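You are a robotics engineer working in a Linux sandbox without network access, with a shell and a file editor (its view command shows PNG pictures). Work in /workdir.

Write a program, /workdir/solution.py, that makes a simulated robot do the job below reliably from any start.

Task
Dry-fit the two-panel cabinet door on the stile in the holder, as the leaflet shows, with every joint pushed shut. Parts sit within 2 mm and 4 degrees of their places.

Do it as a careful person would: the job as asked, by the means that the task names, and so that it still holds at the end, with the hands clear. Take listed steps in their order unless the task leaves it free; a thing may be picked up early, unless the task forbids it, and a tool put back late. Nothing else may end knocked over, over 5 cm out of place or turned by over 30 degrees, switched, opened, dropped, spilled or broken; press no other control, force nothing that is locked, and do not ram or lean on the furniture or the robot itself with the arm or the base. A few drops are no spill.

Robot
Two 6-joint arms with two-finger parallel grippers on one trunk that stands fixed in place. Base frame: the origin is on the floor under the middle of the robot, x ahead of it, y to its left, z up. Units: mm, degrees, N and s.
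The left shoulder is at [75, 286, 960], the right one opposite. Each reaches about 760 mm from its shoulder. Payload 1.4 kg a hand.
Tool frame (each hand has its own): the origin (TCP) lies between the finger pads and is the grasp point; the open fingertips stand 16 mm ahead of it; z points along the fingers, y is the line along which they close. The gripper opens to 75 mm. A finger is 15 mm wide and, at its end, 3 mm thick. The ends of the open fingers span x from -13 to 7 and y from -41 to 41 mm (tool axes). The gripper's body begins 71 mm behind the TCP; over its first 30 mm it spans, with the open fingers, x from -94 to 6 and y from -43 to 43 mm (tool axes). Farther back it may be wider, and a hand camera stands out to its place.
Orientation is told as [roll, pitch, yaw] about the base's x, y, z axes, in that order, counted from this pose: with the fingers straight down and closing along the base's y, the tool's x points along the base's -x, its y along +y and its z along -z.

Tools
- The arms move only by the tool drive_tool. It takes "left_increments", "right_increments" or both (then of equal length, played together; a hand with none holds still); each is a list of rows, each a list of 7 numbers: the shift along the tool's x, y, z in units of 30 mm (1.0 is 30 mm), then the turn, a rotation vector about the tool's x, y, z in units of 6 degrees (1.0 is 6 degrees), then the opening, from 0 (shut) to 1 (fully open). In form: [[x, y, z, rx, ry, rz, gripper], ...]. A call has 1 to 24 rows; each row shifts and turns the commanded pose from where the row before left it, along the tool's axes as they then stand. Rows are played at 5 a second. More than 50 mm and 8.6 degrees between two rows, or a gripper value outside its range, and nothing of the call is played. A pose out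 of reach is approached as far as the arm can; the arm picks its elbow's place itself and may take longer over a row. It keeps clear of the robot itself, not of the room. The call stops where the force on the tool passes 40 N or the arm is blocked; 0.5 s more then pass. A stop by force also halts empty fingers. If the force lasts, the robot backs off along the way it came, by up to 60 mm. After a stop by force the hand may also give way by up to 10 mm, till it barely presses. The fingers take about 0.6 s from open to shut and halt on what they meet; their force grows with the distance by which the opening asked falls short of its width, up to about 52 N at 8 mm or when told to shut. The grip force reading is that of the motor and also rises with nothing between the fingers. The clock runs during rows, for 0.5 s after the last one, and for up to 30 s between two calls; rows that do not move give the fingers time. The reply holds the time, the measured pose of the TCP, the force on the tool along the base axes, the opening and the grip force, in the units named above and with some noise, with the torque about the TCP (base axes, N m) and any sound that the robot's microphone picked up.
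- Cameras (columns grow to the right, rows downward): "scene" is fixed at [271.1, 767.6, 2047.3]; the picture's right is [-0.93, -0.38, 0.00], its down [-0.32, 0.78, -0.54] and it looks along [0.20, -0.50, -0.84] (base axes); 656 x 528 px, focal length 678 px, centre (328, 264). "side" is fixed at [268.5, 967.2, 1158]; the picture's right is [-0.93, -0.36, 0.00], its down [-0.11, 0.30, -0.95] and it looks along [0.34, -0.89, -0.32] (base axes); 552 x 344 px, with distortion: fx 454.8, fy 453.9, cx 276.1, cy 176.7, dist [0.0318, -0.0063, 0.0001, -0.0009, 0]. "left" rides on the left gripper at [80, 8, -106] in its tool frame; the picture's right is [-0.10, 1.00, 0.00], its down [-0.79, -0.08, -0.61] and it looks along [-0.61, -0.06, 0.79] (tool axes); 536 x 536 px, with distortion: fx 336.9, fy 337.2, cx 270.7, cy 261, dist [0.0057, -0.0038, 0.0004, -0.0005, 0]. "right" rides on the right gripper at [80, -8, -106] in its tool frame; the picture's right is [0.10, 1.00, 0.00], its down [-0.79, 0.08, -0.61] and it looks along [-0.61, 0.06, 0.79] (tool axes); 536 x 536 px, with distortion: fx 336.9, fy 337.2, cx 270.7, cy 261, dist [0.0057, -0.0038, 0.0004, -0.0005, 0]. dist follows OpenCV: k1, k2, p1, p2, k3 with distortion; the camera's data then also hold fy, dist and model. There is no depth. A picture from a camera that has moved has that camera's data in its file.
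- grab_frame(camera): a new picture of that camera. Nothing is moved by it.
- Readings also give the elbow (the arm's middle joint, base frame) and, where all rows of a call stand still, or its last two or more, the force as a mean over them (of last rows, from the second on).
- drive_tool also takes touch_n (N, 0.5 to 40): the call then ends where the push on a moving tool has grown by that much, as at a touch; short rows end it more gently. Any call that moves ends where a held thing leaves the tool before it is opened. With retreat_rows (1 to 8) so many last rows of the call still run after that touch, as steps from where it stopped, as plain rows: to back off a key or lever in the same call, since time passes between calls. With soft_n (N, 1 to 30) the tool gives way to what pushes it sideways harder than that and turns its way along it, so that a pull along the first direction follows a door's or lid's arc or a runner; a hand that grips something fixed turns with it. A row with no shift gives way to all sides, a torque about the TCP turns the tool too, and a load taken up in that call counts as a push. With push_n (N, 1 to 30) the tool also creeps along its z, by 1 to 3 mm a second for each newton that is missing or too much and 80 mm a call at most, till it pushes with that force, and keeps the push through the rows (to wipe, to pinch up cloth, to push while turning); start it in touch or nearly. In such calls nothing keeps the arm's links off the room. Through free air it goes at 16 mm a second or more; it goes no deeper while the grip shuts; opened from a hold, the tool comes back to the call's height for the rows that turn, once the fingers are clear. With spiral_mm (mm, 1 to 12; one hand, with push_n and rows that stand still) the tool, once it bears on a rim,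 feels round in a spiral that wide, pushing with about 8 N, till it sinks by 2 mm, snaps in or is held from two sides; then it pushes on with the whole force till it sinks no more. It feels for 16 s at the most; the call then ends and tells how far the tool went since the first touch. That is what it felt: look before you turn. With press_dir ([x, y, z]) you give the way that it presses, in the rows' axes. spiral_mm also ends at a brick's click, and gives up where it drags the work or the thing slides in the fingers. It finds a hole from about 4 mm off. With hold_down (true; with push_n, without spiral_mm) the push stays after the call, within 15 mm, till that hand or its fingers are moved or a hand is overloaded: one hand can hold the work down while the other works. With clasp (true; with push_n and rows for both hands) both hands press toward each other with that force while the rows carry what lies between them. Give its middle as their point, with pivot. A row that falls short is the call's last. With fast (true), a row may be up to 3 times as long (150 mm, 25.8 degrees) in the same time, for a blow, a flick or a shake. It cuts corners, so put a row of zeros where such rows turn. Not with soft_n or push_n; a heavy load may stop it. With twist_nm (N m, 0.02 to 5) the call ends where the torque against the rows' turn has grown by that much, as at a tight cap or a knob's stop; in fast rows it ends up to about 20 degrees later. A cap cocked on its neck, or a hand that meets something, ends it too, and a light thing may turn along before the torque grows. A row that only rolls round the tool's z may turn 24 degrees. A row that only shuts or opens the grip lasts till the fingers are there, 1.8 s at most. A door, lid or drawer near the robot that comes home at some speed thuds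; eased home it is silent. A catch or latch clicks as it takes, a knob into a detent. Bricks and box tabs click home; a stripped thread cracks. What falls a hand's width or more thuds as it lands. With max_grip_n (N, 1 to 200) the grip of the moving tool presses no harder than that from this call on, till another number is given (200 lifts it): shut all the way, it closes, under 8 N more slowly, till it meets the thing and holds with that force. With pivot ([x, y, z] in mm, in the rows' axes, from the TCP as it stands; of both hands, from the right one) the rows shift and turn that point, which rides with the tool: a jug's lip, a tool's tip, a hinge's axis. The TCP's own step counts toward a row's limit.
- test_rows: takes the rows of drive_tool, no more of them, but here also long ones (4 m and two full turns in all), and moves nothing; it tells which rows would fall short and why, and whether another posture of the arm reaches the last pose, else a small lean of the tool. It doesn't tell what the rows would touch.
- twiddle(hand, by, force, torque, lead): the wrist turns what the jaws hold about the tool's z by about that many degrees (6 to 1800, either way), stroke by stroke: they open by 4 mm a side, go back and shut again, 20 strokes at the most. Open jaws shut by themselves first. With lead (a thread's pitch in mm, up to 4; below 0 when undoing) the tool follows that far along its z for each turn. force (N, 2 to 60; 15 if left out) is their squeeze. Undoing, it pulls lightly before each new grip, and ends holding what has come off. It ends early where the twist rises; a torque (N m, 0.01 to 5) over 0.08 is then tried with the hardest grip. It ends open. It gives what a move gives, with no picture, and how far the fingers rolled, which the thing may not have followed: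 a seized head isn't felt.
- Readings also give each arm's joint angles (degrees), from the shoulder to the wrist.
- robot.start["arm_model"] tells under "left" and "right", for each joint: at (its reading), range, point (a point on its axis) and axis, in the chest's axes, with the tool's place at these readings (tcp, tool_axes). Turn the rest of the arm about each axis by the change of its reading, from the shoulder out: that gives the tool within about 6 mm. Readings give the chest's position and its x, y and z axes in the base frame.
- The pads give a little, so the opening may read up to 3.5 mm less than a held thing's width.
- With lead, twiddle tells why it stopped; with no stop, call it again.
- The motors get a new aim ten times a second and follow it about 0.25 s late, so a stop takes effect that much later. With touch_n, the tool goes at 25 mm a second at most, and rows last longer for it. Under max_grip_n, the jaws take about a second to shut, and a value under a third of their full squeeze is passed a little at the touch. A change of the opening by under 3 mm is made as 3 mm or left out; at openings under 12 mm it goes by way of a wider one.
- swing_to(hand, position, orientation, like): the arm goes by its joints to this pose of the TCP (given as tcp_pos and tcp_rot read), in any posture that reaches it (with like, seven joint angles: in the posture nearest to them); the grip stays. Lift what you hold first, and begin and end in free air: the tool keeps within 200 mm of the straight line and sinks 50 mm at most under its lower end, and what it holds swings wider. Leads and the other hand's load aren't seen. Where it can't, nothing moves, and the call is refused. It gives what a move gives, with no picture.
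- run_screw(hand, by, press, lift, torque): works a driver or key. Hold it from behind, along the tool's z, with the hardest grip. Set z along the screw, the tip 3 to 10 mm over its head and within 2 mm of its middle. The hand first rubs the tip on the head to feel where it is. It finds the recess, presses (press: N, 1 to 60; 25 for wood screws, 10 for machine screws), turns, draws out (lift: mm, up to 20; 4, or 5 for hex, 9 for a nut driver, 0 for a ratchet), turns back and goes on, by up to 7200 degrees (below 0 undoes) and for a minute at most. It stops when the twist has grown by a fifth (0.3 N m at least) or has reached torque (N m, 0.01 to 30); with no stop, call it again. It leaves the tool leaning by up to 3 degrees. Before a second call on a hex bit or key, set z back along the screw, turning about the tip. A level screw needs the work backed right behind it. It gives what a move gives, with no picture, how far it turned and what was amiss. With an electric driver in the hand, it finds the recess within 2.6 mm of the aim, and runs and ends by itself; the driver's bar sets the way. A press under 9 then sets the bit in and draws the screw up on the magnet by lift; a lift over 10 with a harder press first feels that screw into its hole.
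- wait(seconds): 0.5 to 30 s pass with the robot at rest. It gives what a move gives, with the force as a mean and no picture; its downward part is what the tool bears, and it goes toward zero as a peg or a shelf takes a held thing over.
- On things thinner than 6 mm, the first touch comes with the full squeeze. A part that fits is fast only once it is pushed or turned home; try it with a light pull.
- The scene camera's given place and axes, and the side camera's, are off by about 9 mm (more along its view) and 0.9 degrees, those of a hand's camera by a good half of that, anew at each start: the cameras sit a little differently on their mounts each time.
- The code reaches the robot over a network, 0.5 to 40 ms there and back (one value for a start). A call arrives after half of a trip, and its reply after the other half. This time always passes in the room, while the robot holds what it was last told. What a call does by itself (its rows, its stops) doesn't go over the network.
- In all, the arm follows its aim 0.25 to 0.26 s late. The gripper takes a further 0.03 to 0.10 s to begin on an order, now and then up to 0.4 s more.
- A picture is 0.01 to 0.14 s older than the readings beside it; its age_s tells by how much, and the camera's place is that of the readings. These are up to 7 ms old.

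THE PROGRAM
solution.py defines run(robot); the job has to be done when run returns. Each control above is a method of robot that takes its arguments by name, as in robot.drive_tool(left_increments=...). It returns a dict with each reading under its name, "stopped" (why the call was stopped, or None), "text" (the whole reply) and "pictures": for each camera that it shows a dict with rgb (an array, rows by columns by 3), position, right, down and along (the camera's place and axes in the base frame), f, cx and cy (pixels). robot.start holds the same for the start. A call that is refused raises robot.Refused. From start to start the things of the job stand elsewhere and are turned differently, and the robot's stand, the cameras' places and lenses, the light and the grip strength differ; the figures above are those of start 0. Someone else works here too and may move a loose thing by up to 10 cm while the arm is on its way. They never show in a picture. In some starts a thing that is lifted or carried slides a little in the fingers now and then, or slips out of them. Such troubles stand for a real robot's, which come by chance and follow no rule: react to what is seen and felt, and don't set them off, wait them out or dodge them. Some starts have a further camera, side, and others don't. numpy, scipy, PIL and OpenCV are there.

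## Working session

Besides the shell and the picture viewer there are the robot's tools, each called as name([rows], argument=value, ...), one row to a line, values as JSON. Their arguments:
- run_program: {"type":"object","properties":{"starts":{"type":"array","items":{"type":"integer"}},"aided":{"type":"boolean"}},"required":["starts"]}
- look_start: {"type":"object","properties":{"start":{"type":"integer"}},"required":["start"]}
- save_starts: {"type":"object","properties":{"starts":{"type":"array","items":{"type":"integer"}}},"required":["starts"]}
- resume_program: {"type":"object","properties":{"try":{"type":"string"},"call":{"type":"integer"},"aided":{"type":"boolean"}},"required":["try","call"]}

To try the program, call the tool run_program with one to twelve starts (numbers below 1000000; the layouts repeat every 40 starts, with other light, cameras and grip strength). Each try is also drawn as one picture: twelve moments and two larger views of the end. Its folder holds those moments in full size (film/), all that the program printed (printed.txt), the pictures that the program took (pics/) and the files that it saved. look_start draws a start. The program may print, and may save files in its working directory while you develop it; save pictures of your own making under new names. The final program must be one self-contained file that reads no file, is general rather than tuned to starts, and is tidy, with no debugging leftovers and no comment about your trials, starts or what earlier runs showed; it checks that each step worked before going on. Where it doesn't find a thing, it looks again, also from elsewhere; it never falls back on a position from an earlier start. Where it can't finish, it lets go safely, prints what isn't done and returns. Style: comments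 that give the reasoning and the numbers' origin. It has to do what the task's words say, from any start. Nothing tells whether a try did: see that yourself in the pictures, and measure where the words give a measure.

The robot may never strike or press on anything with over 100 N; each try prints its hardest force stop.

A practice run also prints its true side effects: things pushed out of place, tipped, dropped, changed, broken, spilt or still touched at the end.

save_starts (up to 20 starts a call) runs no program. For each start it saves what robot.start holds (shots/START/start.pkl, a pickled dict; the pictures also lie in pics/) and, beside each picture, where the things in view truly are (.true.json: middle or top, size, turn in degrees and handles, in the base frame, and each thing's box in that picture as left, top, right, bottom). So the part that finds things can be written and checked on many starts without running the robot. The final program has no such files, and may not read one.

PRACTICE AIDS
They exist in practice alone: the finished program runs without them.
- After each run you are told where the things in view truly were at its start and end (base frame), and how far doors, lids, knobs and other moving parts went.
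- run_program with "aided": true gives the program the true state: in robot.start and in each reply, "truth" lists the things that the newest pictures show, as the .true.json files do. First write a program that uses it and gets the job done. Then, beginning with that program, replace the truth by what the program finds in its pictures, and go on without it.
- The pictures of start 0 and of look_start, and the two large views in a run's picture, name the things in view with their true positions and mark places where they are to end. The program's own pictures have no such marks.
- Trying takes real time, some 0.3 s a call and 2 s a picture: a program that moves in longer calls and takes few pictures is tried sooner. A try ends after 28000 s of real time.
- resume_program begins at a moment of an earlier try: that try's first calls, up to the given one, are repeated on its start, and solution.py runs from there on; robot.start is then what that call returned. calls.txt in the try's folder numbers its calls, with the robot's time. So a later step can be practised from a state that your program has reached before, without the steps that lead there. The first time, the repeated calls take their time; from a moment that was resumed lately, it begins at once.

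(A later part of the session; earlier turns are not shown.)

run_program(starts=[12,5,36,20], aided=true)

```text
start 12: the program ran to its end; ended at 634 s after 389 calls; force stops 0; side effects: none; picture: runs/024_start12/film.png
truly, at the start (base frame, mm): door stile middle [347.0, -42.0, 750.0], turned -94.0 degrees; narrow rail middle [410.0, 225.0, 750.0], turned -85.0 degrees; wide rail middle [423.0, 324.0, 750.0], turned -89.0 degrees; narrow rail middle [378.0, 446.0, 750.0], turned -97.0 degrees; beech tenon middle [375.0, -297.0, 765.0], turned -96.0 degrees; beech tenon middle [369.0, -363.0, 765.0], turned -96.0 degrees; beech tenon middle [425.0, -302.0, 765.0], turned -96.0 degrees; beech tenon middle [418.0, -368.0, 765.0], turned -96.0 degrees; beech tenon middle [475.0, -307.0, 765.0], turned -96.0 degrees; beech tenon middle [468.0, -373.0, 765.0], turned -96.0 degrees; door panel middle [579.0, -355.0, 818.0], turned -126.0 degrees; door panel middle [625.0, -388.0, 818.0], turned -126.0 degrees; door stile middle [596.0, -23.0, 774.0], turned 150.0 degrees; tenon block middle [422.0, -335.0, 749.0], turned -96.0 degrees
truly, at the end (base frame, mm): door stile middle [347.0, -42.0, 750.0], turned -94.0 degrees; narrow rail middle [410.0, 225.0, 750.0], turned -85.0 degrees; wide rail middle [423.0, 324.0, 750.0], turned -89.0 degrees; narrow rail middle [378.0, 446.0, 750.0], turned -97.0 degrees; beech tenon middle [375.0, -297.0, 765.0], turned -96.0 degrees; beech tenon middle [607.0, 422.0, 759.0], turned 72.0 degrees; beech tenon middle [425.0, -302.0, 765.0], turned -96.0 degrees; beech tenon middle [418.0, -368.0, 765.0], turned -96.0 degrees; beech tenon middle [475.0, -307.0, 765.0], turned -96.0 degrees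; beech tenon middle [468.0, -373.0, 765.0], turned -96.0 degrees; door panel middle [579.0, -355.0, 818.0], turned -126.0 degrees; door panel middle [625.0, -388.0, 818.0], turned -126.0 degrees; door stile middle [547.0, -8.0, 783.0], turned 90.0 degrees
not done: lower left tenon, lower middle tenon, lower right tenon, left rail, middle rail, right rail, left panel, right panel, upper left tenon, upper middle tenon, upper right tenon, upper stile
calls 389 550s

start 5: the program ran to its end; ended at 603 s after 334 calls; force stops 0; side effects: none; picture: runs/024_start5/film.png
truly, at the start (base frame, mm): door stile middle [433.0, -93.0, 750.0], turned -90.0 degrees; narrow rail middle [440.0, 172.0, 750.0], turned -96.0 degrees; wide rail middle [434.0, 273.0, 750.0], turned -97.0 degrees; narrow rail middle [559.0, 406.0, 750.0], turned -97.0 degrees; beech tenon middle [425.0, -340.0, 765.0], turned -126.0 degrees; beech tenon middle [387.0, -394.0, 765.0], turned -126.0 degrees; beech tenon middle [466.0, -369.0, 765.0], turned -126.0 degrees; beech tenon middle [428.0, -423.0, 765.0], turned -126.0 degrees; beech tenon middle [507.0, -398.0, 765.0], turned -126.0 degrees; beech tenon middle [468.0, -452.0, 765.0], turned -126.0 degrees; door panel middle [646.0, -363.0, 818.0], turned -79.0 degrees; door panel middle [701.0, -352.0, 818.0], turned -79.0 degrees; door stile middle [587.0, -35.0, 774.0], turned 126.0 degrees; tenon block middle [447.0, -396.0, 749.0], turned -126.0 degrees; panel stand middle [677.0, -357.0, 753.0], turned -79.0 degrees
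truly, at the end (base frame, mm): door stile middle [433.0, -93.0, 750.0], turned -90.0 degrees; narrow rail middle [440.0, 172.0, 750.0], turned -96.0 degrees; wide rail middle [434.0, 273.0, 750.0], turned -97.0 degrees; narrow rail middle [559.0, 406.0, 750.0], turned -97.0 degrees; beech tenon middle [425.0, -340.0, 765.0], turned -126.0 degrees; beech tenon middle [412.0, -549.0, 744.0], turned 176.0 degrees; beech tenon middle [466.0, -369.0, 765.0], turned -126.0 degrees; beech tenon middle [427.0, -423.0, 765.0], turned -126.0 degrees; beech tenon middle [507.0, -398.0, 765.0], turned -126.0 degrees; beech tenon middle [468.0, -452.0, 765.0], turned -126.0 degrees; door panel middle [646.0, -363.0, 818.0], turned -79.0 degrees; door panel middle [701.0, -352.0, 818.0], turned -79.0 degrees; door stile middle [597.0, -60.0, 782.0], turned -90.0 degrees
not done: lower left tenon, lower middle tenon, lower right tenon, left rail, middle rail, right rail, left panel, right panel, upper left tenon, upper middle tenon, upper right tenon, upper stile
calls 334 504s

start 36: the program ran to its end; ended at 1121 s after 567 calls; force stops 0; side effects: none; picture: runs/024_start36/film.png
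truly, at the start (base frame, mm): door stile middle [488.0, -104.0, 750.0], turned -83.0 degrees; narrow rail middle [424.0, 133.0, 750.0], turned -83.0 degrees; wide rail middle [510.0, 212.0, 750.0], turned -90.0 degrees; narrow rail middle [479.0, 326.0, 750.0], turned -65.0 degrees; beech tenon middle [377.0, -353.0, 765.0], turned -86.0 degrees; beech tenon middle [381.0, -419.0, 765.0], turned -86.0 degrees; beech tenon middle [427.0, -350.0, 765.0], turned -86.0 degrees; beech tenon middle [431.0, -415.0, 765.0], turned -86.0 degrees; beech tenon middle [477.0, -346.0, 765.0], turned -86.0 degrees; beech tenon middle [481.0, -412.0, 765.0], turned -86.0 degrees; door panel middle [697.0, -314.0, 818.0], turned -77.0 degrees; door panel middle [751.0, -301.0, 818.0], turned -77.0 degrees; door stile middle [597.0, -110.0, 774.0], turned -90.0 degrees; tenon block middle [429.0, -382.0, 749.0], turned -86.0 degrees
truly, at the end (base frame, mm): door stile middle [488.0, -104.0, 750.0], turned -83.0 degrees; narrow rail middle [596.0, 48.0, 862.0], turned -91.0 degrees; wide rail middle [597.0, -111.0, 862.0], turned -89.0 degrees; narrow rail middle [523.0, -482.0, 759.0], turned -179.0 degrees; beech tenon middle [597.0, -268.0, 796.0], turned -89.0 degrees; beech tenon middle [431.0, -415.0, 765.0], turned -86.0 degrees; beech tenon middle [477.0, -346.0, 765.0], turned -86.0 degrees; beech tenon middle [481.0, -412.0, 765.0], turned -86.0 degrees; door panel middle [432.0, 358.0, 743.0], turned 148.0 degrees; door panel middle [836.0, -284.0, 818.0], turned -76.0 degrees; door stile middle [597.0, -110.0, 774.0], turned -90.0 degrees
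not done: left panel, right panel, upper left tenon, upper middle tenon, upper right tenon, upper stile
calls 567 1028s

start 20: the program ran to its end; ended at 1087 s after 609 calls; force stops 0; side effects: none; picture: runs/024_start20/film.png
truly, at the start (base frame, mm): door stile middle [412.0, -78.0, 750.0], turned -86.0 degrees; narrow rail middle [401.0, 155.0, 750.0], turned -84.0 degrees; wide rail middle [450.0, 266.0, 750.0], turned -80.0 degrees; narrow rail middle [434.0, 405.0, 750.0], turned -86.0 degrees; beech tenon middle [355.0, -345.0, 765.0], turned -72.0 degrees; beech tenon middle [376.0, -408.0, 765.0], turned -72.0 degrees; beech tenon middle [403.0, -330.0, 765.0], turned -72.0 degrees; beech tenon middle [423.0, -392.0, 765.0], turned -72.0 degrees; beech tenon middle [450.0, -314.0, 765.0], turned -72.0 degrees; beech tenon middle [471.0, -376.0, 765.0], turned -72.0 degrees; door panel middle [664.0, -301.0, 818.0], turned -125.0 degrees; door panel middle [710.0, -333.0, 818.0], turned -125.0 degrees; door stile middle [547.0, -60.0, 774.0], turned -90.0 degrees; tenon block middle [413.0, -361.0, 749.0], turned -72.0 degrees; panel stand middle [689.0, -319.0, 753.0], turned -125.0 degrees
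truly, at the end (base frame, mm): door stile middle [412.0, -79.0, 750.0], turned -86.0 degrees; narrow rail middle [547.0, 99.0, 862.0], turned -91.0 degrees; wide rail middle [547.0, -59.0, 862.0], turned -95.0 degrees; narrow rail middle [386.0, -479.0, 761.0], turned -168.0 degrees; beech tenon middle [547.0, 98.0, 797.0], turned 90.0 degrees; beech tenon middle [547.0, -60.0, 797.0], turned -94.0 degrees; beech tenon middle [546.0, -216.0, 797.0], turned -90.0 degrees; beech tenon middle [423.0, -392.0, 765.0], turned -72.0 degrees; beech tenon middle [450.0, -314.0, 765.0], turned -72.0 degrees; beech tenon middle [471.0, -376.0, 765.0], turned -72.0 degrees; door panel middle [671.0, -306.0, 818.0], turned -125.0 degrees; door panel middle [710.0, -333.0, 818.0], turned -125.0 degrees; door stile middle [547.0, -59.0, 774.0], turned -90.0 degrees
not done: right rail, left panel, right panel, upper left tenon, upper middle tenon, upper right tenon, upper stile
calls 609 952s
```

```bash
cd /workdir; W=150 ./ev 12 | head -50; echo; W=150 ./ev 5 | head -34
```

```text
[5] ===== lower stile
[42] look L011 ['right'] False sup 0.00/0 cam 0.0/0.0 0.0s
[44] look L013 ['right'] False sup 0.00/0 cam 0.0/0.0 0.0s
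[59] look L025 ['left'] False sup 0.47/19 cam 0.0/0.0 0.0s
[59] plan 0.8 left [-69.9 0. 17.9 0. 135. -0.] 0.0 (0, 0)
[70] plan 0.0 left [-69.9 -0.1 16.8 -0.1 135.3 0.1] 0.0 (0, 0)
[97] wedge [2. 8. 8.] [-0.5 6.2 29.4 -0.5 5.4 28.8] [0.4 0.1 2.7] 19.5
[98] wedge [3 8 0] [0.5 -2.7 26. 0.5 -4.3 25.] [6.5 -1.3 0.2] 19.5
[99] wedge [4. 0. 0.] [-4.4 -1.5 19.5 -4.6 -3.4 9.] [9.7 -1.6 -2.2] 19.8
[100] wedge [18 0 0] [-5.1 -0.8 15.1 -5.2 -0.4 5.8] [0.2 0.2 2.4] 19.5
[102] wedged [-6.4 -0.5 16.6 -6.6 0.2 5.1] [-5.7 -0.3 10.9 0.3 1.8 0.1]
[116] wedge [2. 8. 8.] [-0.8 7.7 29.7 -0.8 7.3 28.6] [-3. 1.3 2.3] 19.5
[117] wedge [3 8 0] [0.2 -2.9 26.8 0.2 -4.4 24.3] [3.4 0.3 0.2] 19.8
[118] wedge [4. 0. 0.] [-3.6 -1.5 19.6 -3.7 -2.6 9.4] [-0.4 -0.5 0.9] 19.8
[119] wedge [18 0 0] [-4.2 -0.2 15.1 -4.3 0.7 8.] [-2.2 0.8 1.5] 19.5
[121] wedged [-4. 0.1 16.2 -4.1 0.1 6.9] [-3.4 -0.1 11.5 0.5 1.5 -0.]
[142] wedge [2. 8. 8.] [0.5 8.6 29.9 0.5 8.4 29.1] [0. 0.4 0.7] 19.5
[143] wedge [3 8 0] [1.2 -2. 26. 1.2 -4.5 25.7] [12.6 -2. -0.6] 19.8
[144] wedge [4. 0. 0.] [-3. -1.4 19. -3.2 -3.3 8.1] [-2.6 -0.2 -1.8] 19.8
[145] wedge [18 0 0] [-3.6 -0.9 13.7 -3.7 -0.5 7.1] [-0.5 0.7 2.6] 19.5
[147] wedged [-4.4 0.1 16.3 -4.6 -0.1 4.2] [-3.7 -0.1 10.2 0.1 1.9 -0.]
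[168] wedge [2. 8. 8.] [0. 5.9 29.7 0. 6.2 29.] [-1.7 -0.1 1.7] 19.5
[169] wedge [3 8 0] [1. -2.1 24.8 1. -4.5 24.6] [6.4 -0.6 -0.1] 19.5
[170] wedge [4. 0. 0.] [-2.6 -2.1 19.4 -2.8 -3.4 9.2] [1. -0.3 -1.3] 19.5
[171] wedge [18 0 0] [-3.4 -0.8 13.8 -3.5 -0.2 7.2] [2.4 0.4 1.6] 19.5
[173] wedged [-3.7 -0.1 16.2 -3.8 -0.2 4.6] [-3. -0.3 10.4 0.5 1.8 -0.]
[174] wedge [30. 0. 0.] [-3.4 -0.2 15.3 -3.6 -0.8 4.3] [-5.3 2.3 5.8] 19.5
[176] push 5 [-2.4 0.6 14.6 -2.6 -1.2 4.2] [2.2 0. 0.3] give 5.4
[178] seen [-3.3 0.3 16.4 -3.6 -1. 0.6] [0.1 0. 0.1 -0.1 -0.9 0.1]
[180] push 5 [-2.2 0.1 15.8 -2.5 -1.4 1.7] [-2.3 0.7 1.] give 5.4
[182] seen [-3. 0.1 16.5 -3.4 -0.7 0.5] [0.1 0.1 0.1 -0.1 -1.2 0.1]
[187] followed [209.9 193.6 193.9 193.8] [-3.2 0.2 16.1 -3.6 -0.3 0.4]
[189] seated lower stile [-0.7 0.2 16.2 -1. 0.3 -0.] [0.2 -0.1 8. 0.9 2.6 -0.]
[205] press right 0 6 give 5.7 pitch 30 sunk 0.7 [-0.2 -0. 16.6 -0.6 0.1 0.] [-0.7 -0.8 -1.9]
[209] press right 0 12 give 5.7 pitch 30 sunk 0.0 [-0.2 -0. 16.5 -0.6 0. 0.] [-0.7 -0.9 -1.9]
[212] seated lower stile [-0.6 -0.4 16.7 -1. 0.1 0.] [0.3 -0.2 8.3 0.1 2.6 0.1]
[230] press right 0 6 give 5.7 pitch 30 sunk 0.0 [-0.2 -0. 16.5 -0.6 0. 0.1] [-0.5 -0.8 -1.8]
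[234] press right 0 12 give 5.7 pitch 30 sunk 1.1 [-0.2 -0. 16.5 -0.6 0. -0.1] [-0.6 -1.1 -2.]
[237] seated lower stile [-0.7 -0.4 16.7 -1. 0.2 0.] [0.2 -0.1 8.3 0.1 2.6 0.1]
[251] press right 0 6 give 5.7 pitch 30 sunk 1.3 [-0.2 -0. 16.6 -0.6 0.1 -0.1] [-0.6 -1.9 -2.]
[255] press right 0 12 give 5.7 pitch 30 sunk 0.1 [-0.2 -0. 16.6 -0.6 -0. 0.1] [-0.5 -1.8 -2.1]
[258] seated lower stile [-0.6 -0.4 16.6 -1. 0.2 0.] [0.2 -0.1 8.3 0. 2.6 0.1]
[272] press right 0 6 give 5.7 pitch 30 sunk 0.7 [-0.2 -0. 16.7 -0.6 -0.1 -0.1] [-0.5 -0.4 -2.]
[276] press right 0 12 give 5.7 pitch 30 sunk 0.0 [-0.2 -0. 16.6 -0.6 0. -0.1] [-0.6 -0.3 -1.9]
[279] seated lower stile [-0.6 -0.3 16.7 -1. 0.2 0.] [0.2 -0.1 8.3 -0. 2.7 0.1]
[279] true False [([547.0, -8.0, 783.0], 90.0, 3)]
[279] ===== lower left tenon
[284] plan 1.9 right [-4.9 0. 20.9 175.7 -0. 39.] 0.0 None
[296] plan 1.8 right [-5.9 0.1 19.7 -175.2 -0. -40.9] 0.0 None
[311] plan 0.6 left [0. -3.9 -18.7 -24.2 -24. -87.7] 0.0 (0, 0)

[6] ===== lower stile
[56] look L021 ['left'] False sup 0.00/0 cam 0.0/0.0 0.0s
[58] look L023 ['left'] False sup 0.00/0 cam 0.0/0.0 0.0s
[60] look L025 ['left'] False sup 0.00/0 cam 0.0/0.0 0.0s
[60] plan 1.9 right [-3.6 0. 21.5 178.5 -0. 23.5] 20.0 (8, 24)
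[73] plan 1.2 right [-1.4 0.3 17.1 178.2 0.3 23.7] 0.0 (8, 24)
[83] FAR 2 right [-3.3 -5.3 4.6 0.8 -0.2 0.2] [0.1 4.7 -10.7 5.1 0. 0.] [-0. 0.2 -0.5 0.2 -0. -0.2] [0.5 1.2 -1.7]
[84] FAR 3 right [-5.8 -9.7 12.2 1.8 -0.2 0.4] [0.1 4.7 -12.5 6. 0.3 0.1] [-0. 0.2 -0.5 0.2 -0. -0.2] [1.7 0.5 2.9]
[84] SETBACK something holds the right arm back
[90] ===== lower stile
[90] plan 1.1 right [-4.1 0.3 18.6 178.1 0.3 24.7] 0.0 (8, 24)
[114] wedge [2. 8. 8.] [0.4 5. 28.2 0.4 5.2 28.6] [-1.9 -2. 2.5] 19.7
[115] wedge [3 8 0] [-1.2 -4.5 24.7 -1.2 -2.6 23.8] [-1. -1.6 -0.4] 19.7
[117] wedged [0.5 0.5 25.2 0.5 1.3 25.3] [-0.5 2.1 25.1 -7.9 0. 0.1]
[122] followed [160.1 -51.1 17.3 23.5 23.3] [1.1 1.9 25.1 1.1 0.9 24.9]
[124] seated lower stile [0.5 0.7 25. 0.5 0.6 24.8] [0.5 -2. 24.8 6.9 0. -0.]
[140] press right 0 6 give 5.8 pitch 30 sunk 17.0 [0.5 0.3 0.5 0.2 -0. 16.2] [-2.4 -5.7 0.9]
[143] seated lower stile [1.1 0.3 0.4 0.8 -0.1 15.9] [-0. 0.1 8.2 -0.1 -2.5 -0.1]
[157] press right 0 6 give 5.9 pitch 30 sunk 1.0 [0.5 0. 0.3 0.2 -0. 15.8] [-1.1 -0.1 -1.3]
[161] press right 0 12 give 5.9 pitch 30 sunk 0.0 [0.5 -0. 0.3 0.2 -0. 15.9] [-1.2 0.2 -1.4]
[164] seated lower stile [1. 0.2 0.3 0.6 0.1 15.7] [-0.2 0.2 8. -0.1 -2.5 -0.]
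[178] press right 0 6 give 5.9 pitch 30 sunk 1.1 [0.5 -0. 0.4 0.2 -0. 15.9] [-1.1 0.5 -1.4]
[182] press right 0 12 give 5.9 pitch 30 sunk 0.0 [0.5 -0. 0.3 0.2 -0. 15.8] [-1.1 0.7 -1.5]
[185] seated lower stile [0.9 0.2 0.3 0.6 0.1 15.8] [-0.2 0.2 8. -0.1 -2.5 -0.]
[199] press right 0 6 give 5.9 pitch 30 sunk 0.8 [0.5 -0. 0.3 0.2 -0. 15.8] [-1.2 -0.1 -1.3]
[203] press right 0 12 give 5.9 pitch 30 sunk 0.0 [0.5 -0.1 0.3 0.2 -0. 15.9] [-1.1 -0.2 -1.3]
[206] seated lower stile [0.9 0.2 0.3 0.6 0.2 15.8] [-0.2 0.3 8. -0.2 -2.5 -0.]
[206] true False [([597.0, -60.0, 782.0], -90.0, 3)]
[206] ===== lower left tenon
[211] still stand 0.48 3.0
[211] still rail 0.41 1.0
[211] still rail 0.37 2.0
[211] plan 2.0 right [4.9 0. 20.9 -0. -155. -0.] 0.0 None
[221] plan 1.8 right [4.4 -0.1 19.6 0.1 -154.5 -0.3] 0.0 None
```

```bash
cd /workdir; W=150 ./ev 12 | tail -n +51 | grep -v ===== | cut -c1-120 | head -14; echo; W=150 ./ev 5 | tail -n +35 | grep -v ===== | cut -c1-120| head -14; echo;  W=150 ./ev 20 | grep -v 'seen\|] down\|sup 0.00' | cut -c1-140
```

```text
[315] look L081 ['left', 'right'] False sup 0.40/561 | tenon 0.87/59 [0. 0. 0. 0. 0. 0.] | stile 0.14/308 [0. 0. 0. 0. 0
[315] look L082 ['left', 'right'] False sup 0.40/561 | tenon 0.88/59 [0. 0. 0. 0. 0. 0.] | stile 0.14/308 [0. 0. 0. 0. 0
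[315] look L083 ['left', 'right'] False sup 0.40/560 | tenon 0.89/58 [0. 0. 0. 0. 0. 0.] | stile 0.14/308 [0. 0. 0. 0. 0
[315] SETBACK the part is not seen at its seat
[319] plan 0.6 left [0. -3.9 -18.7 -24.2 -24. -87.7] 0.0 (0, 0)
[324] look L084 ['left', 'right'] False sup 0.41/596 | tenon 0.68/61 [0. 0. 0. 0. 0. 0.] | stile 0.15/321 [0. 0. 0. 0. 0
[324] look L085 ['left', 'right'] False sup 0.42/595 | tenon 0.79/60 [0. 0. 0. 0. 0. 0.] | stile 0.15/321 [0. 0. 0. 0. 0
[324] look L086 ['left', 'right'] False sup 0.43/590 | tenon 0.81/59 [0. 0. 0. 0. 0. 0.] | stile 0.15/316 [0. 0. 0. 0. 0
[324] SETBACK the part is not seen at its seat
[328] plan 1.1 left [0. -3.9 -18.7 -24.2 -24. -87.7] 0.0 (0, 0)
[333] look L087 ['left', 'right'] False sup 0.42/589 | tenon 0.80/58 [0. 0. 0. 0. 0. 0.] | stile 0.15/320 [0. 0. 0. 0. 0
[333] look L088 ['left', 'right'] False sup 0.42/588 | tenon 0.77/58 [0. 0. 0. 0. 0. 0.] | stile 0.16/319 [0. 0. 0. 0. 0
[333] look L089 ['left', 'right'] False sup 0.43/587 | tenon 0.80/58 [0. 0. 0. 0. 0. 0.] | stile 0.16/318 [0. 0. 0. 0. 0
[333] SETBACK the part is not seen at its seat

[237] plan 0.6 left [0. 5.5 -19.6 27.6 -27.6 87.] 0.0 (0, 0)
[242] look L065 ['left', 'right'] False sup 0.51/683 | tenon 0.91/58 [0. 0. 0. 0. 0. 0.] | stile 0.31/375 [0. 0. 0. 0. 0
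[242] look L066 ['left', 'right'] False sup 0.51/683 | tenon 0.90/59 [0. 0. 0. 0. 0. 0.] | stile 0.31/374 [0. 0. 0. 0. 0
[242] look L067 ['left', 'right'] False sup 0.51/684 | tenon 0.90/59 [0. 0. 0. 0. 0. 0.] | stile 0.31/374 [0. 0. 0. 0. 0
[242] SETBACK the part is not seen at its seat
[246] plan 0.6 left [0. 5.5 -19.6 27.6 -27.6 87.] 0.0 (0, 0)
[251] look L068 ['left', 'right'] False sup 0.44/560 | tenon 0.85/53 [0. 0. 0. 0. 0. 0.] | stile 0.23/300 [0. 0. 0. 0. 0
[251] look L069 ['left', 'right'] False sup 0.44/560 | tenon 0.85/53 [0. 0. 0. 0. 0. 0.] | stile 0.23/299 [0. 0. 0. 0. 0
[251] look L070 ['left', 'right'] False sup 0.43/561 | tenon 0.84/53 [0. 0. 0. 0. 0. 0.] | stile 0.22/300 [0. 0. 0. 0. 0
[251] SETBACK the part is not seen at its seat
[255] plan 1.1 left [0. 5.5 -19.6 27.6 -27.6 87.] 0.0 (0, 0)
[260] look L071 ['left', 'right'] False sup 0.42/546 | tenon 0.82/53 [0. 0. 0. 0. 0. 0.] | stile 0.23/302 [0. 0. 0. 0. 0
[260] look L072 ['left', 'right'] False sup 0.42/547 | tenon 0.81/54 [0. 0. 0. 0. 0. 0.] | stile 0.23/303 [0. 0. 0. 0. 0
[260] look L073 ['left', 'right'] False sup 0.42/547 | tenon 0.83/54 [0. 0. 0. 0. 0. 0.] | stile 0.23/303 [0. 0. 0. 0. 0

[5] ===== lower stile
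[65] seated lower stile [0.2 0.1 -0.2 0.2 0. -0.3] [0.2 -0. -0.3 0.2 0. -0.]
[65] true True [([547.0, -60.0, 774.0], -90.0, 0)]
[65] ===== lower left tenon
[68] still leaflet 0.72 5.0
[68] plan 1.8 right [-8.8 0. 17.9 0. 130. -0.] 0.0 (0, 0)
[80] plan 2.1 right [-9. 0. 17.5 0.3 131.1 0.] 0.0 None
[97] plan 0.6 left [0.1 -3.3 -19.2 -17.1 -16.8 -88.8] 0.0 (0, 0)
[122] plug [-1. -0.2 14.2 -1. -0.1 14.1] [0.1 -1. 0.4]
[124] push 14 [-2.2 0.8 9.8 -2.2 0.9 9.6] [-3.1 0.2 1.1] give 4.3
[128] push 22 [-0.9 0.1 2.1 -0.9 0.3 1.8] [-0.5 -0.1 0.5] give 4.3
[135] seated lower left tenon [-0.3 -0. 1.8 -0.3 0. 1.8] [-0.7 0. 0.2 -0.4 0. 0.]
[154] press left 0 18 give 4.3 pitch 18 sunk 1.7 [0. 0. 0. 0. 0. 0.] [1.2 -0.1 1.9]
[157] seated lower left tenon [-0.1 0. 0.1 -0.1 -0. 0.] [-0.8 0.2 0.1 -0.5 0. -0.]
[157] true True [([547.0, 98.0, 797.0], 90.0, 178)]
[157] ===== lower middle tenon
[162] still leaflet 0.72 6.0
[162] plan 0.7 right [0. -5.4 18.3 -107.3 107.3 33.8] 0.0 (0, 0)
[167] look L055 ['right'] False sup 0.79/352 | block 0.77/180 [0. 0. 0. 0. 0. 0.] | tenon 0.42/23 [0. 0. 0. 0. 0. 0.] cam 0.0/0.0 0.6s
[167] SETBACK the part is not where it was
[170] ===== lower middle tenon
[171] still leaflet 0.72 6.0
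[173] plan 0.7 right [0. -5.4 18.3 -107.3 107.3 33.8] 0.0 (0, 0)
[179] look L060 ['right'] False sup 0.80/341 | block 0.79/175 [0. 0. 0. 0. 0. 0.] | tenon 0.50/23 [0. 0. 0. 0. 0. 0.] cam 0.0/0.0 0.7s
[179] SETBACK the part is not where it was
[182] ===== lower middle tenon
[183] still leaflet 0.72 5.0
[185] plan 0.7 right [0. -5.4 18.3 -107.3 107.3 33.8] 0.0 (0, 0)
[196] plan 1.2 right [0.1 -5.6 17.8 -110.1 110. 29.6] 0.0 (0, 0)
[219] plug [0. 0.6 12. 0. 0.6 12.] [7.4 4.5 0.3]
[221] push 14 [1.2 0.3 0.1 1.2 0.1 0.1] [-3.2 -2.8 -0.6] give 5.2
[228] seated lower middle tenon [0.1 0. 0.3 0.1 0. 0.3] [-0.6 0. 0. -0.4 0. -0.]
[228] true True [([547.0, -60.0, 797.0], -91.0, 1)]
[228] ===== lower right tenon
[233] still leaflet 0.71 5.0
[233] plan 0.6 right [0. -3.2 19.4 -116.4 116.4 20.5] 0.0 (0, 0)
[246] plan 0.6 right [0.1 -4.3 19.5 -116. 116. 20.7] 0.0 (0, 0)
[262] plug [-0.7 0.5 13.2 -0.7 0.4 13.2] [-2.8 -1.5 -0.6]
[264] push 14 [-1.4 0.4 9.6 -1.4 0.3 9.5] [1.1 0.1 1.1] give 3.7
[268] push 22 [-1.3 0.1 -0.2 -1.3 -0.1 -0.3] [3. -1.1 0.4] give 3.7
[275] seated lower right tenon [-0.3 -0. -0.4 -0.3 0. -0.2] [-0.4 0.1 0. -0.5 0. -0.]
[275] true True [([547.0, -216.0, 797.0], -90.0, 1)]
[275] ===== left rail
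[280] still leaflet 0.71 5.0
[280] plan 0.4 left [0. 10.6 -2.8 58.1 -58.1 75.7] 0.0 (0, 0)
[293] plan 0.3 left [0.2 9.8 -3.1 58.3 -58.3 75.6] 0.0 (0, 0)
[307] plug [-1.4 -1.1 8.9 -1.4 -1.4 8.6] [-1.2 0.8 1.]
[309] push 16 [-1.3 -4.4 0.1 -1.3 -4.7 0.] [0.3 0.2 0.4] give 8.2
[313] push 26 [-1.8 -0.2 1.1 -1.8 -0.8 1.2] [1.4 -0.5 -1.2] give 8.2
[316] drive_tool ['stopped in row 17 (left hand): the arm was blocked; the commanded pose is now the measured one']
[317] push 34 [0.3 0.3 0.2 0.3 -0.9 0.1] [-1.5 0.4 3.] give 8.2
[324] seated left rail [-0.5 0.1 -0.3 -0.5 -0.8 -0.3] [-0.9 0.4 0.2 -0.3 0. -0.]
[324] true True [([547.0, 99.0, 862.0], -91.0, 180)]
[324] ===== middle rail
[329] plan 0.6 left [0. 11. -22. 69.3 -69.3 69.3] 0.0 (0, 0)
[338] FAR 0 left [4.6 5.6 0.4 -1. 2. 0.6] [0.3 -0.9 1.3 -2.5 -0.5 0.9] [-0.5 -1.4 1.6 -2. -1.5 -0.2] [-0.5 -0.8 1.1]
[345] plan 0.3 left [0.1 12.8 -22.3 70. -68.9 68.8] 0.0 (0, 0)
[377] plug [1. -1.1 0.8 0.9 -3.2 -0.2] [1.9 -3.1 0.3]
[382] seated middle rail [-0.3 -0.1 -0. -0.4 -1.8 0.1] [-1.1 -0.1 0.2 0. -0.1 -0.]
[382] true True [([546.0, -59.0, 862.0], -95.0, 180)]
[382] ===== right rail
[387] still rail 0.74 6.0
[387] plan 1.3 left [0. 10.6 41.2 58.1 -58.1 75.7] 0.0 None
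[392] FAR 0 left [6.1 6. -3.9 -1.3 1.6 0.7] [0.3 0.1 0.5 -1.9 -1.6 0.8] [-0.8 -1.3 2.5 -3. -2. -1.3] [-0.8 0.1 0.6]
[398] FAR 0 left [8.2 5.7 -1.6 -0.6 1.7 0.4] [0.5 0.2 -0.2 -1.5 -1.1 0.9] [-0.7 -1.3 2.5 -3. -2.1 -1.2] [1.1 -0.9 1.3]
[403] plan 1.3 left [0.1 9.3 42.7 58.1 -57.9 75.6] 0.0 None
[419] plan 0.2 right [0.1 -5. -30.9 -23.3 -23.4 -87.7] 0.0 (0, 0)
[419] NOWAY the left arm finds no place to look from
[446] plug [-1.4 -0.4 1.7 -1.4 -0.5 1.6] [-1.3 -0.5 -0.2]
[448] push 16 [-1. -1.1 -0.9 -0.9 -1.4 -1.] [1.7 0. 1.7] give 4.6
[455] seated right rail [-0.4 -0.1 2. -0.5 -0.4 1.8] [-1.3 0.2 0.4 -0.2 -0.1 0.1]
[460] look L118 ['left', 'right'] False sup 0.53/328 | rail 0.25/144 [0. 0. 0. 0. 0. 0.] | stile 0.37/222 [0. 0. 0. 0. 0. 0.] cam 0.0/0.0 0.
[460] look L119 ['left', 'right'] False sup 0.63/254 | rail 0.32/71 [0. 0. 0. 0. 0. 0.] | stile 0.46/147 [0. 0. 0. 0. 0. 0.] cam 0.0/0.0 0.2
[460] look L120 ['left', 'right'] False sup 0.66/217 | rail 0.27/36 [0. 0. 0. 0. 0. 0.] | stile 0.48/111 [0. 0. 0. 0. 0. 0.] cam 0.0/0.0 0.3
[463] drive_tool ['heard: thud']
[468] ===== right rail
[474] look L124 ['left', 'right'] False sup 0.76/135 | rail 0.00/0 [0. 0. 0. 0. 0. 0.] | stile 0.27/15 [0. 0. 0. 0. 0. 0.] cam 0.0/0.0 0.1s
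[474] look L125 ['left', 'right'] False sup 0.77/127 | rail 0.00/0 [0. 0. 0. 0. 0. 0.] | stile 0.28/14 [0. 0. 0. 0. 0. 0.] cam 0.0/0.0 0.2s
[474] look L126 ['left', 'right'] False sup 0.77/123 | rail 0.00/0 [0. 0. 0. 0. 0. 0.] | stile 0.29/14 [0. 0. 0. 0. 0. 0.] cam 0.0/0.0 0.2s
[478] look L127 ['left', 'right'] False sup 0.66/159 | rail 0.00/0 [0. 0. 0. 0. 0. 0.] | stile 0.08/39 [0. 0. 0. 0. 0. 0.] cam 0.0/0.0 0.2s
[478] look L128 ['left', 'right'] False sup 0.66/159 | rail 0.00/0 [0. 0. 0. 0. 0. 0.] | stile 0.09/39 [0. 0. 0. 0. 0. 0.] cam 0.0/0.0 0.2s
[478] look L129 ['left', 'right'] False sup 0.71/393 | rail 0.00/0 [0. 0. 0. 0. 0. 0.] | stile 0.07/56 [0. 0. 0. 0. 0. 0.] cam 0.0/0.0 0.3s
[478] SETBACK the rail is not in its seat
[484] ===== right rail
[488] plan 2.9 right [0. 7.8 29.8 100.8 -100.8 41.8] 0.0 None
[502] plan 2.4 right [0.1 6.7 25.7 101.4 -101.4 41.4] 0.0 None
[510] FAR 0 left [14.2 -13.2 -5.5 2.9 1.8 -0.8] [0.8 -0.1 -0.7 -3.7 1.3 2.3] [-1. -1. 2.7 -3. -0.6 -1.4] [-3.1 3.2 1.4]
[514] FAR 0 left [13.5 -8.4 -6. 1.6 1.6 -0.3] [0.9 -0. -1.1 -1.9 0.7 1.9] [-0.9 -1. 2.5 -3. -0.5 -1.3] [-0.4 2.2 0.7]
[520] plan 1.5 left [0.1 -9.7 -41.7 -80.3 80. 61.5] 0.0 None
[535] plan 0.8 right [0.1 6.7 29.9 101. 101. -41.8] 0.0 (0, 0)
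[540] look L142 ['left', 'right'] False sup 0.82/423 | rail 0.90/245 [0. 0. 0. 0. 0. 0.] | stile 0.11/32 [0. 0. 0. 0. 0. 0.] cam 0.0/0.0 0.2
[540] look L143 ['left', 'right'] False sup 0.81/423 | rail 0.90/245 [0. 0. 0. 0. 0. 0.] | stile 0.11/32 [0. 0. 0. 0. 0. 0.] cam 0.0/0.0 0.2
[540] look L144 ['left', 'right'] False sup 0.81/423 | rail 0.90/245 [0. 0. 0. 0. 0. 0.] | stile 0.11/32 [0. 0. 0. 0. 0. 0.] cam 0.0/0.0 0.3
[548] ===== right rail
[548] plan 1.3 right [0.1 6.7 29.9 101. 101. -41.8] 0.0 (0, 0)
[553] look L145 ['left', 'right'] False sup 0.81/324 | rail 0.92/166 [0. 0. 0. 0. 0. 0.] | stile 0.07/28 [0. 0. 0. 0. 0. 0.] cam 0.0/0.0 0.2
[553] look L146 ['left', 'right'] False sup 0.81/324 | rail 0.92/166 [0. 0. 0. 0. 0. 0.] | stile 0.07/28 [0. 0. 0. 0. 0. 0.] cam 0.0/0.0 0.2
[553] look L147 ['left', 'right'] False sup 0.81/326 | rail 0.92/167 [0. 0. 0. 0. 0. 0.] | stile 0.07/28 [0. 0. 0. 0. 0. 0.] cam 0.0/0.0 0.3
[559] ===== right rail
[559] plan 2.1 right [0.1 6.7 29.9 101. 101. -41.8] 0.0 (0, 0)
[564] look L148 ['left', 'right'] False sup 0.78/239 | rail 0.78/98 [0. 0. 0. 0. 0. 0.] | stile 0.01/9 [0. 0. 0. 0. 0. 0.] cam 0.0/0.0 0.2s
[564] look L149 ['left', 'right'] False sup 0.78/239 | rail 0.78/98 [0. 0. 0. 0. 0. 0.] | stile 0.01/9 [0. 0. 0. 0. 0. 0.] cam 0.0/0.0 0.2s
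[564] look L150 ['left', 'right'] False sup 0.78/239 | rail 0.78/98 [0. 0. 0. 0. 0. 0.] | stile 0.01/9 [0. 0. 0. 0. 0. 0.] cam 0.0/0.0 0.3s
[570] ===== right rail
[576] SETBACK no grasp gets the rail into its seat
[583] ===== right rail
[584] still rail 0.31 14.0
[602] ===== right rail
[605] SETBACK no grasp gets the rail into its seat
[609] PRINT not done: right rail, left panel, right panel, upper left tenon, upper middle tenon, upper right tenon, upper stile
```

```bash
cd /workdir; W=150 ./ev 36 | grep -v 'seen\|] down\|sup 0.00\|still\|seated\|=====' | cut -c1-130; head -c 600 runs/024_start20/calls.txt; ./mo 20 55 60 -s 0.6
```

```text
[67] true True [([597.0, -110.0, 774.0], -90.0, 0)]
[70] plan 1.3 right [0. -6.7 17.2 -100.8 100.8 41.8] 0.0 (0, 0)
[81] plan 1.0 right [-0. -6.9 16.3 -100.8 100.8 41.8] 0.0 (0, 0)
[96] plug [0.3 -0.3 11.9 0.3 -0.4 11.9] [0.4 0.8 1.]
[98] push 14 [0.9 -0.5 -0.2 0.9 -0.6 -0.1] [-5.9 -5.1 1.] give 7.5
[105] true True [([597.0, 47.0, 797.0], -90.0, 0)]
[110] plan 0.7 right [0. -5.4 18.3 -107.3 107.3 33.8] 0.0 (0, 0)
[121] plan 0.6 right [0. -6. 19.4 -110.6 110.7 29.1] 0.0 (0, 0)
[142] plug [0.9 -0.1 12. 0.9 -0.1 12.1] [1.9 0.3 0.9]
[144] push 14 [0.9 0.4 8.3 0.9 0.4 8.6] [-4.5 -1.4 0.9] give 5.9
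[148] push 22 [0.5 1.4 6. 0.5 1.5 6.3] [1.3 0.9 -0.3] give 5.9
[169] press right 0 18 give 5.0 pitch 24 sunk 4.9 [0. 0. 0. 0. 0. 0.] [-4.2 -2.8 3.2]
[172] true True [([596.0, -111.0, 797.0], -90.0, 5)]
[177] plan 0.6 right [0. -3.2 19.4 -116.4 116.4 20.5] 0.0 (0, 0)
[191] plan 0.7 right [-0.1 -2.5 18.9 -116.2 116.2 21.] 0.0 (0, 0)
[217] plug [0.8 0.8 10.9 0.8 0.8 11.] [-1.7 0.5 -0.6]
[219] push 14 [-0.3 0.2 7.7 -0.3 0.2 8.] [-1.3 0.3 0.7] give 4.3
[223] push 22 [2.1 1. -4.2 2.1 0.9 -3.7] [0.1 -0.2 1.5] give 4.3
[230] true True [([597.0, -269.0, 797.0], -89.0, 1)]
[235] plan 0.5 left [0. 10.6 -2.8 58.1 -58.1 75.7] 0.0 (0, 0)
[246] plan 0.4 left [0.1 9.2 -1.1 58.1 -57.9 75.8] 0.0 (0, 0)
[264] plug [-0.4 -1.1 4.1 -0.4 -1.1 4.7] [0.7 0. -0.6]
[266] push 16 [-1.4 -2.1 -0. -1.4 -2.5 0.5] [1.6 -0.4 1.7] give 8.8
[270] push 26 [-0.9 -0.5 0.7 -0.9 -1.4 1.2] [-0.4 -0.1 1.8] give 8.9
[274] push 34 [-0.3 -1.5 0.5 -0.3 -2.2 1.3] [1.9 0.9 3.1] give 8.9
[281] true True [([596.0, 48.0, 862.0], -90.0, 180)]
[286] plan 0.7 left [0. 11. -22. 69.3 -69.3 69.3] 0.0 (0, 0)
[298] plan 0.4 left [0.1 8.3 -21.2 69.4 -69.7 69.] 0.0 (0, 0)
[313] plug [0.1 -1. 1.5 0.1 -1.1 1.6] [0.6 -0.2 0.]
[315] push 16 [0.7 -1.5 -0.8 0.7 -1.9 -0.5] [-1.3 1.8 0.] give 9.8
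[322] true True [([596.0, -110.0, 862.0], -91.0, 180)]
[327] plan 1.4 left [0. 11. 44. 69.3 -69.3 69.3] 0.0 None
[336] plan 1.3 left [0.1 10.1 44.7 69. -69.1 69.8] 0.0 None
[352] plan 0.2 right [-0. -7.4 -9.2 -24. -23.5 -87.6] 0.0 (0, 0)
[352] NOWAY the left arm finds no place to look from
[374] plug [-0.5 0.1 0.2 -0.5 0.4 0.] [2.2 0.9 0.]
[384] look L101 ['left', 'right'] False sup 0.63/725 | rail 0.26/271 [0. 0. 0. 0. 0. 0.] | stile 0.59/631 [0. 0. 0. 0. 0. 0.] cam 
[384] look L102 ['left', 'right'] False sup 0.64/725 | rail 0.28/270 [0. 0. 0. 0. 0. 0.] | stile 0.60/629 [0. 0. 0. 0. 0. 0.] cam 
[384] look L103 ['left', 'right'] False sup 0.68/664 | rail 0.31/212 [0. 0. 0. 0. 0. 0.] | stile 0.64/570 [0. 0. 0. 0. 0. 0.] cam 
[417] press right 0 18 give 4.5 pitch 24 sunk 11.4 [0. 0. -3.3 0. 0. -3.3] [-6.9 -3.5 -4.6]
[420] true True []
[425] plan 3.5 right [39.6 0. 70. 0. 140. 0.] 30.0 None
[429] look L113 ['right'] False sup 0.32/151 | stand 0.32/151 [0. 0. 0. 0. 0. 0.] | panel 0.02/77 [0. 0. 0. 0. 0. 0.] | panel 0.51
[429] SETBACK the part is not where it was
[436] plan 4.8 right [-4.4 0. 72.2 0. 160. -0.] 40.0 None
[437] drive_tool ['heard: thud']
[446] SETBACK the jaws did not close on the panel
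[448] MOVED panel stand [21. 4. 1. 0.]
[455] plan 5.0 right [-52.4 0. 72.2 0. 160. -0.] 40.0 None
[458] look L122 ['right'] False sup 0.60/381 | stand 0.56/341 [0. 0. 0. 0. 0. 0.] | panel 0.08/114 [0. 0. 0. 0. 0. 0.] | panel 0.6
[458] SETBACK the part is not where it was
[465] plan 3.7 right [39.6 0. 70. 0. 140. 0.] 30.0 None
[474] MOVED panel stand [-1. -5. -1. 0.]
[474] drive_tool ['stopped in row 7 (right hand): the held thing left the tool; the commanded pose is now the measured one']
[474] SETBACK the right arm was stopped: stopped in row 7 (right hand): the held thing left the tool; the commanded pose is now th
[516] plan 4.3 right [-15.6 0. 70. -169.1 0. 61.6] 30.0 None
[520] look L146 ['right'] False sup 0.33/89 | panel 0.33/89 [0. 0. 0. 0. 0. 0.] cam 0.0/0.0 0.7s
[520] SETBACK the part is not where it was
[529] plan 4.1 right [-15.6 0. 70. -169.1 0. 61.6] 30.0 None
[532] look L150 ['right'] False sup 0.39/91 | panel 0.39/91 [0. 0. 0. 0. 0. 0.] cam 0.0/0.0 0.6s
[532] SETBACK the part is not where it was
[541] plan 3.9 right [4.4 -0. 72.2 -177.3 0. 31.3] 30.0 None
[550] MOVED panel stand [63. 15. 0. 1.]
[552] plan 2.8 right [6.2 -0.7 73.1 -176.3 1.7 33.7] 0.0 None
[552] SETBACK the right arm finds no clear way
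[556] PRINT not done: left panel, right panel, upper left tenon, upper middle tenon, upper right tenon, upper stile
1 1.3 s swing_to
2 2.0 s swing_to
3 7.3 s drive_tool
4 11.4 s drive_tool
5 11.5 s grab_frame
6 13.2 s grab_frame
7 39.1 s drive_tool
8 40.5 s drive_tool
9 40.5 s grab_frame
10 41.8 s drive_tool
11 41.9 s grab_frame
12 46.1 s drive_tool
13 46.1 s grab_frame
14 51.2 s drive_tool
15 51.2 s grab_frame
16 54.3 s drive_tool
17 54.3 s grab_frame
18 57.5 s drive_tool
19 57.5 s grab_frame
20 63.0 s drive_tool
21 63.0 s grab_frame
22 68.4 s drive_tool
23 70.5 s drive_tool
24 75.3 s drive_tool
25 76.6 s drive_tool
26 76.6 s grab_frame
27 78.0 s drive_tool
28 78.0 s grab_frame
29 81.6 s drive_tool
30 81.6
```

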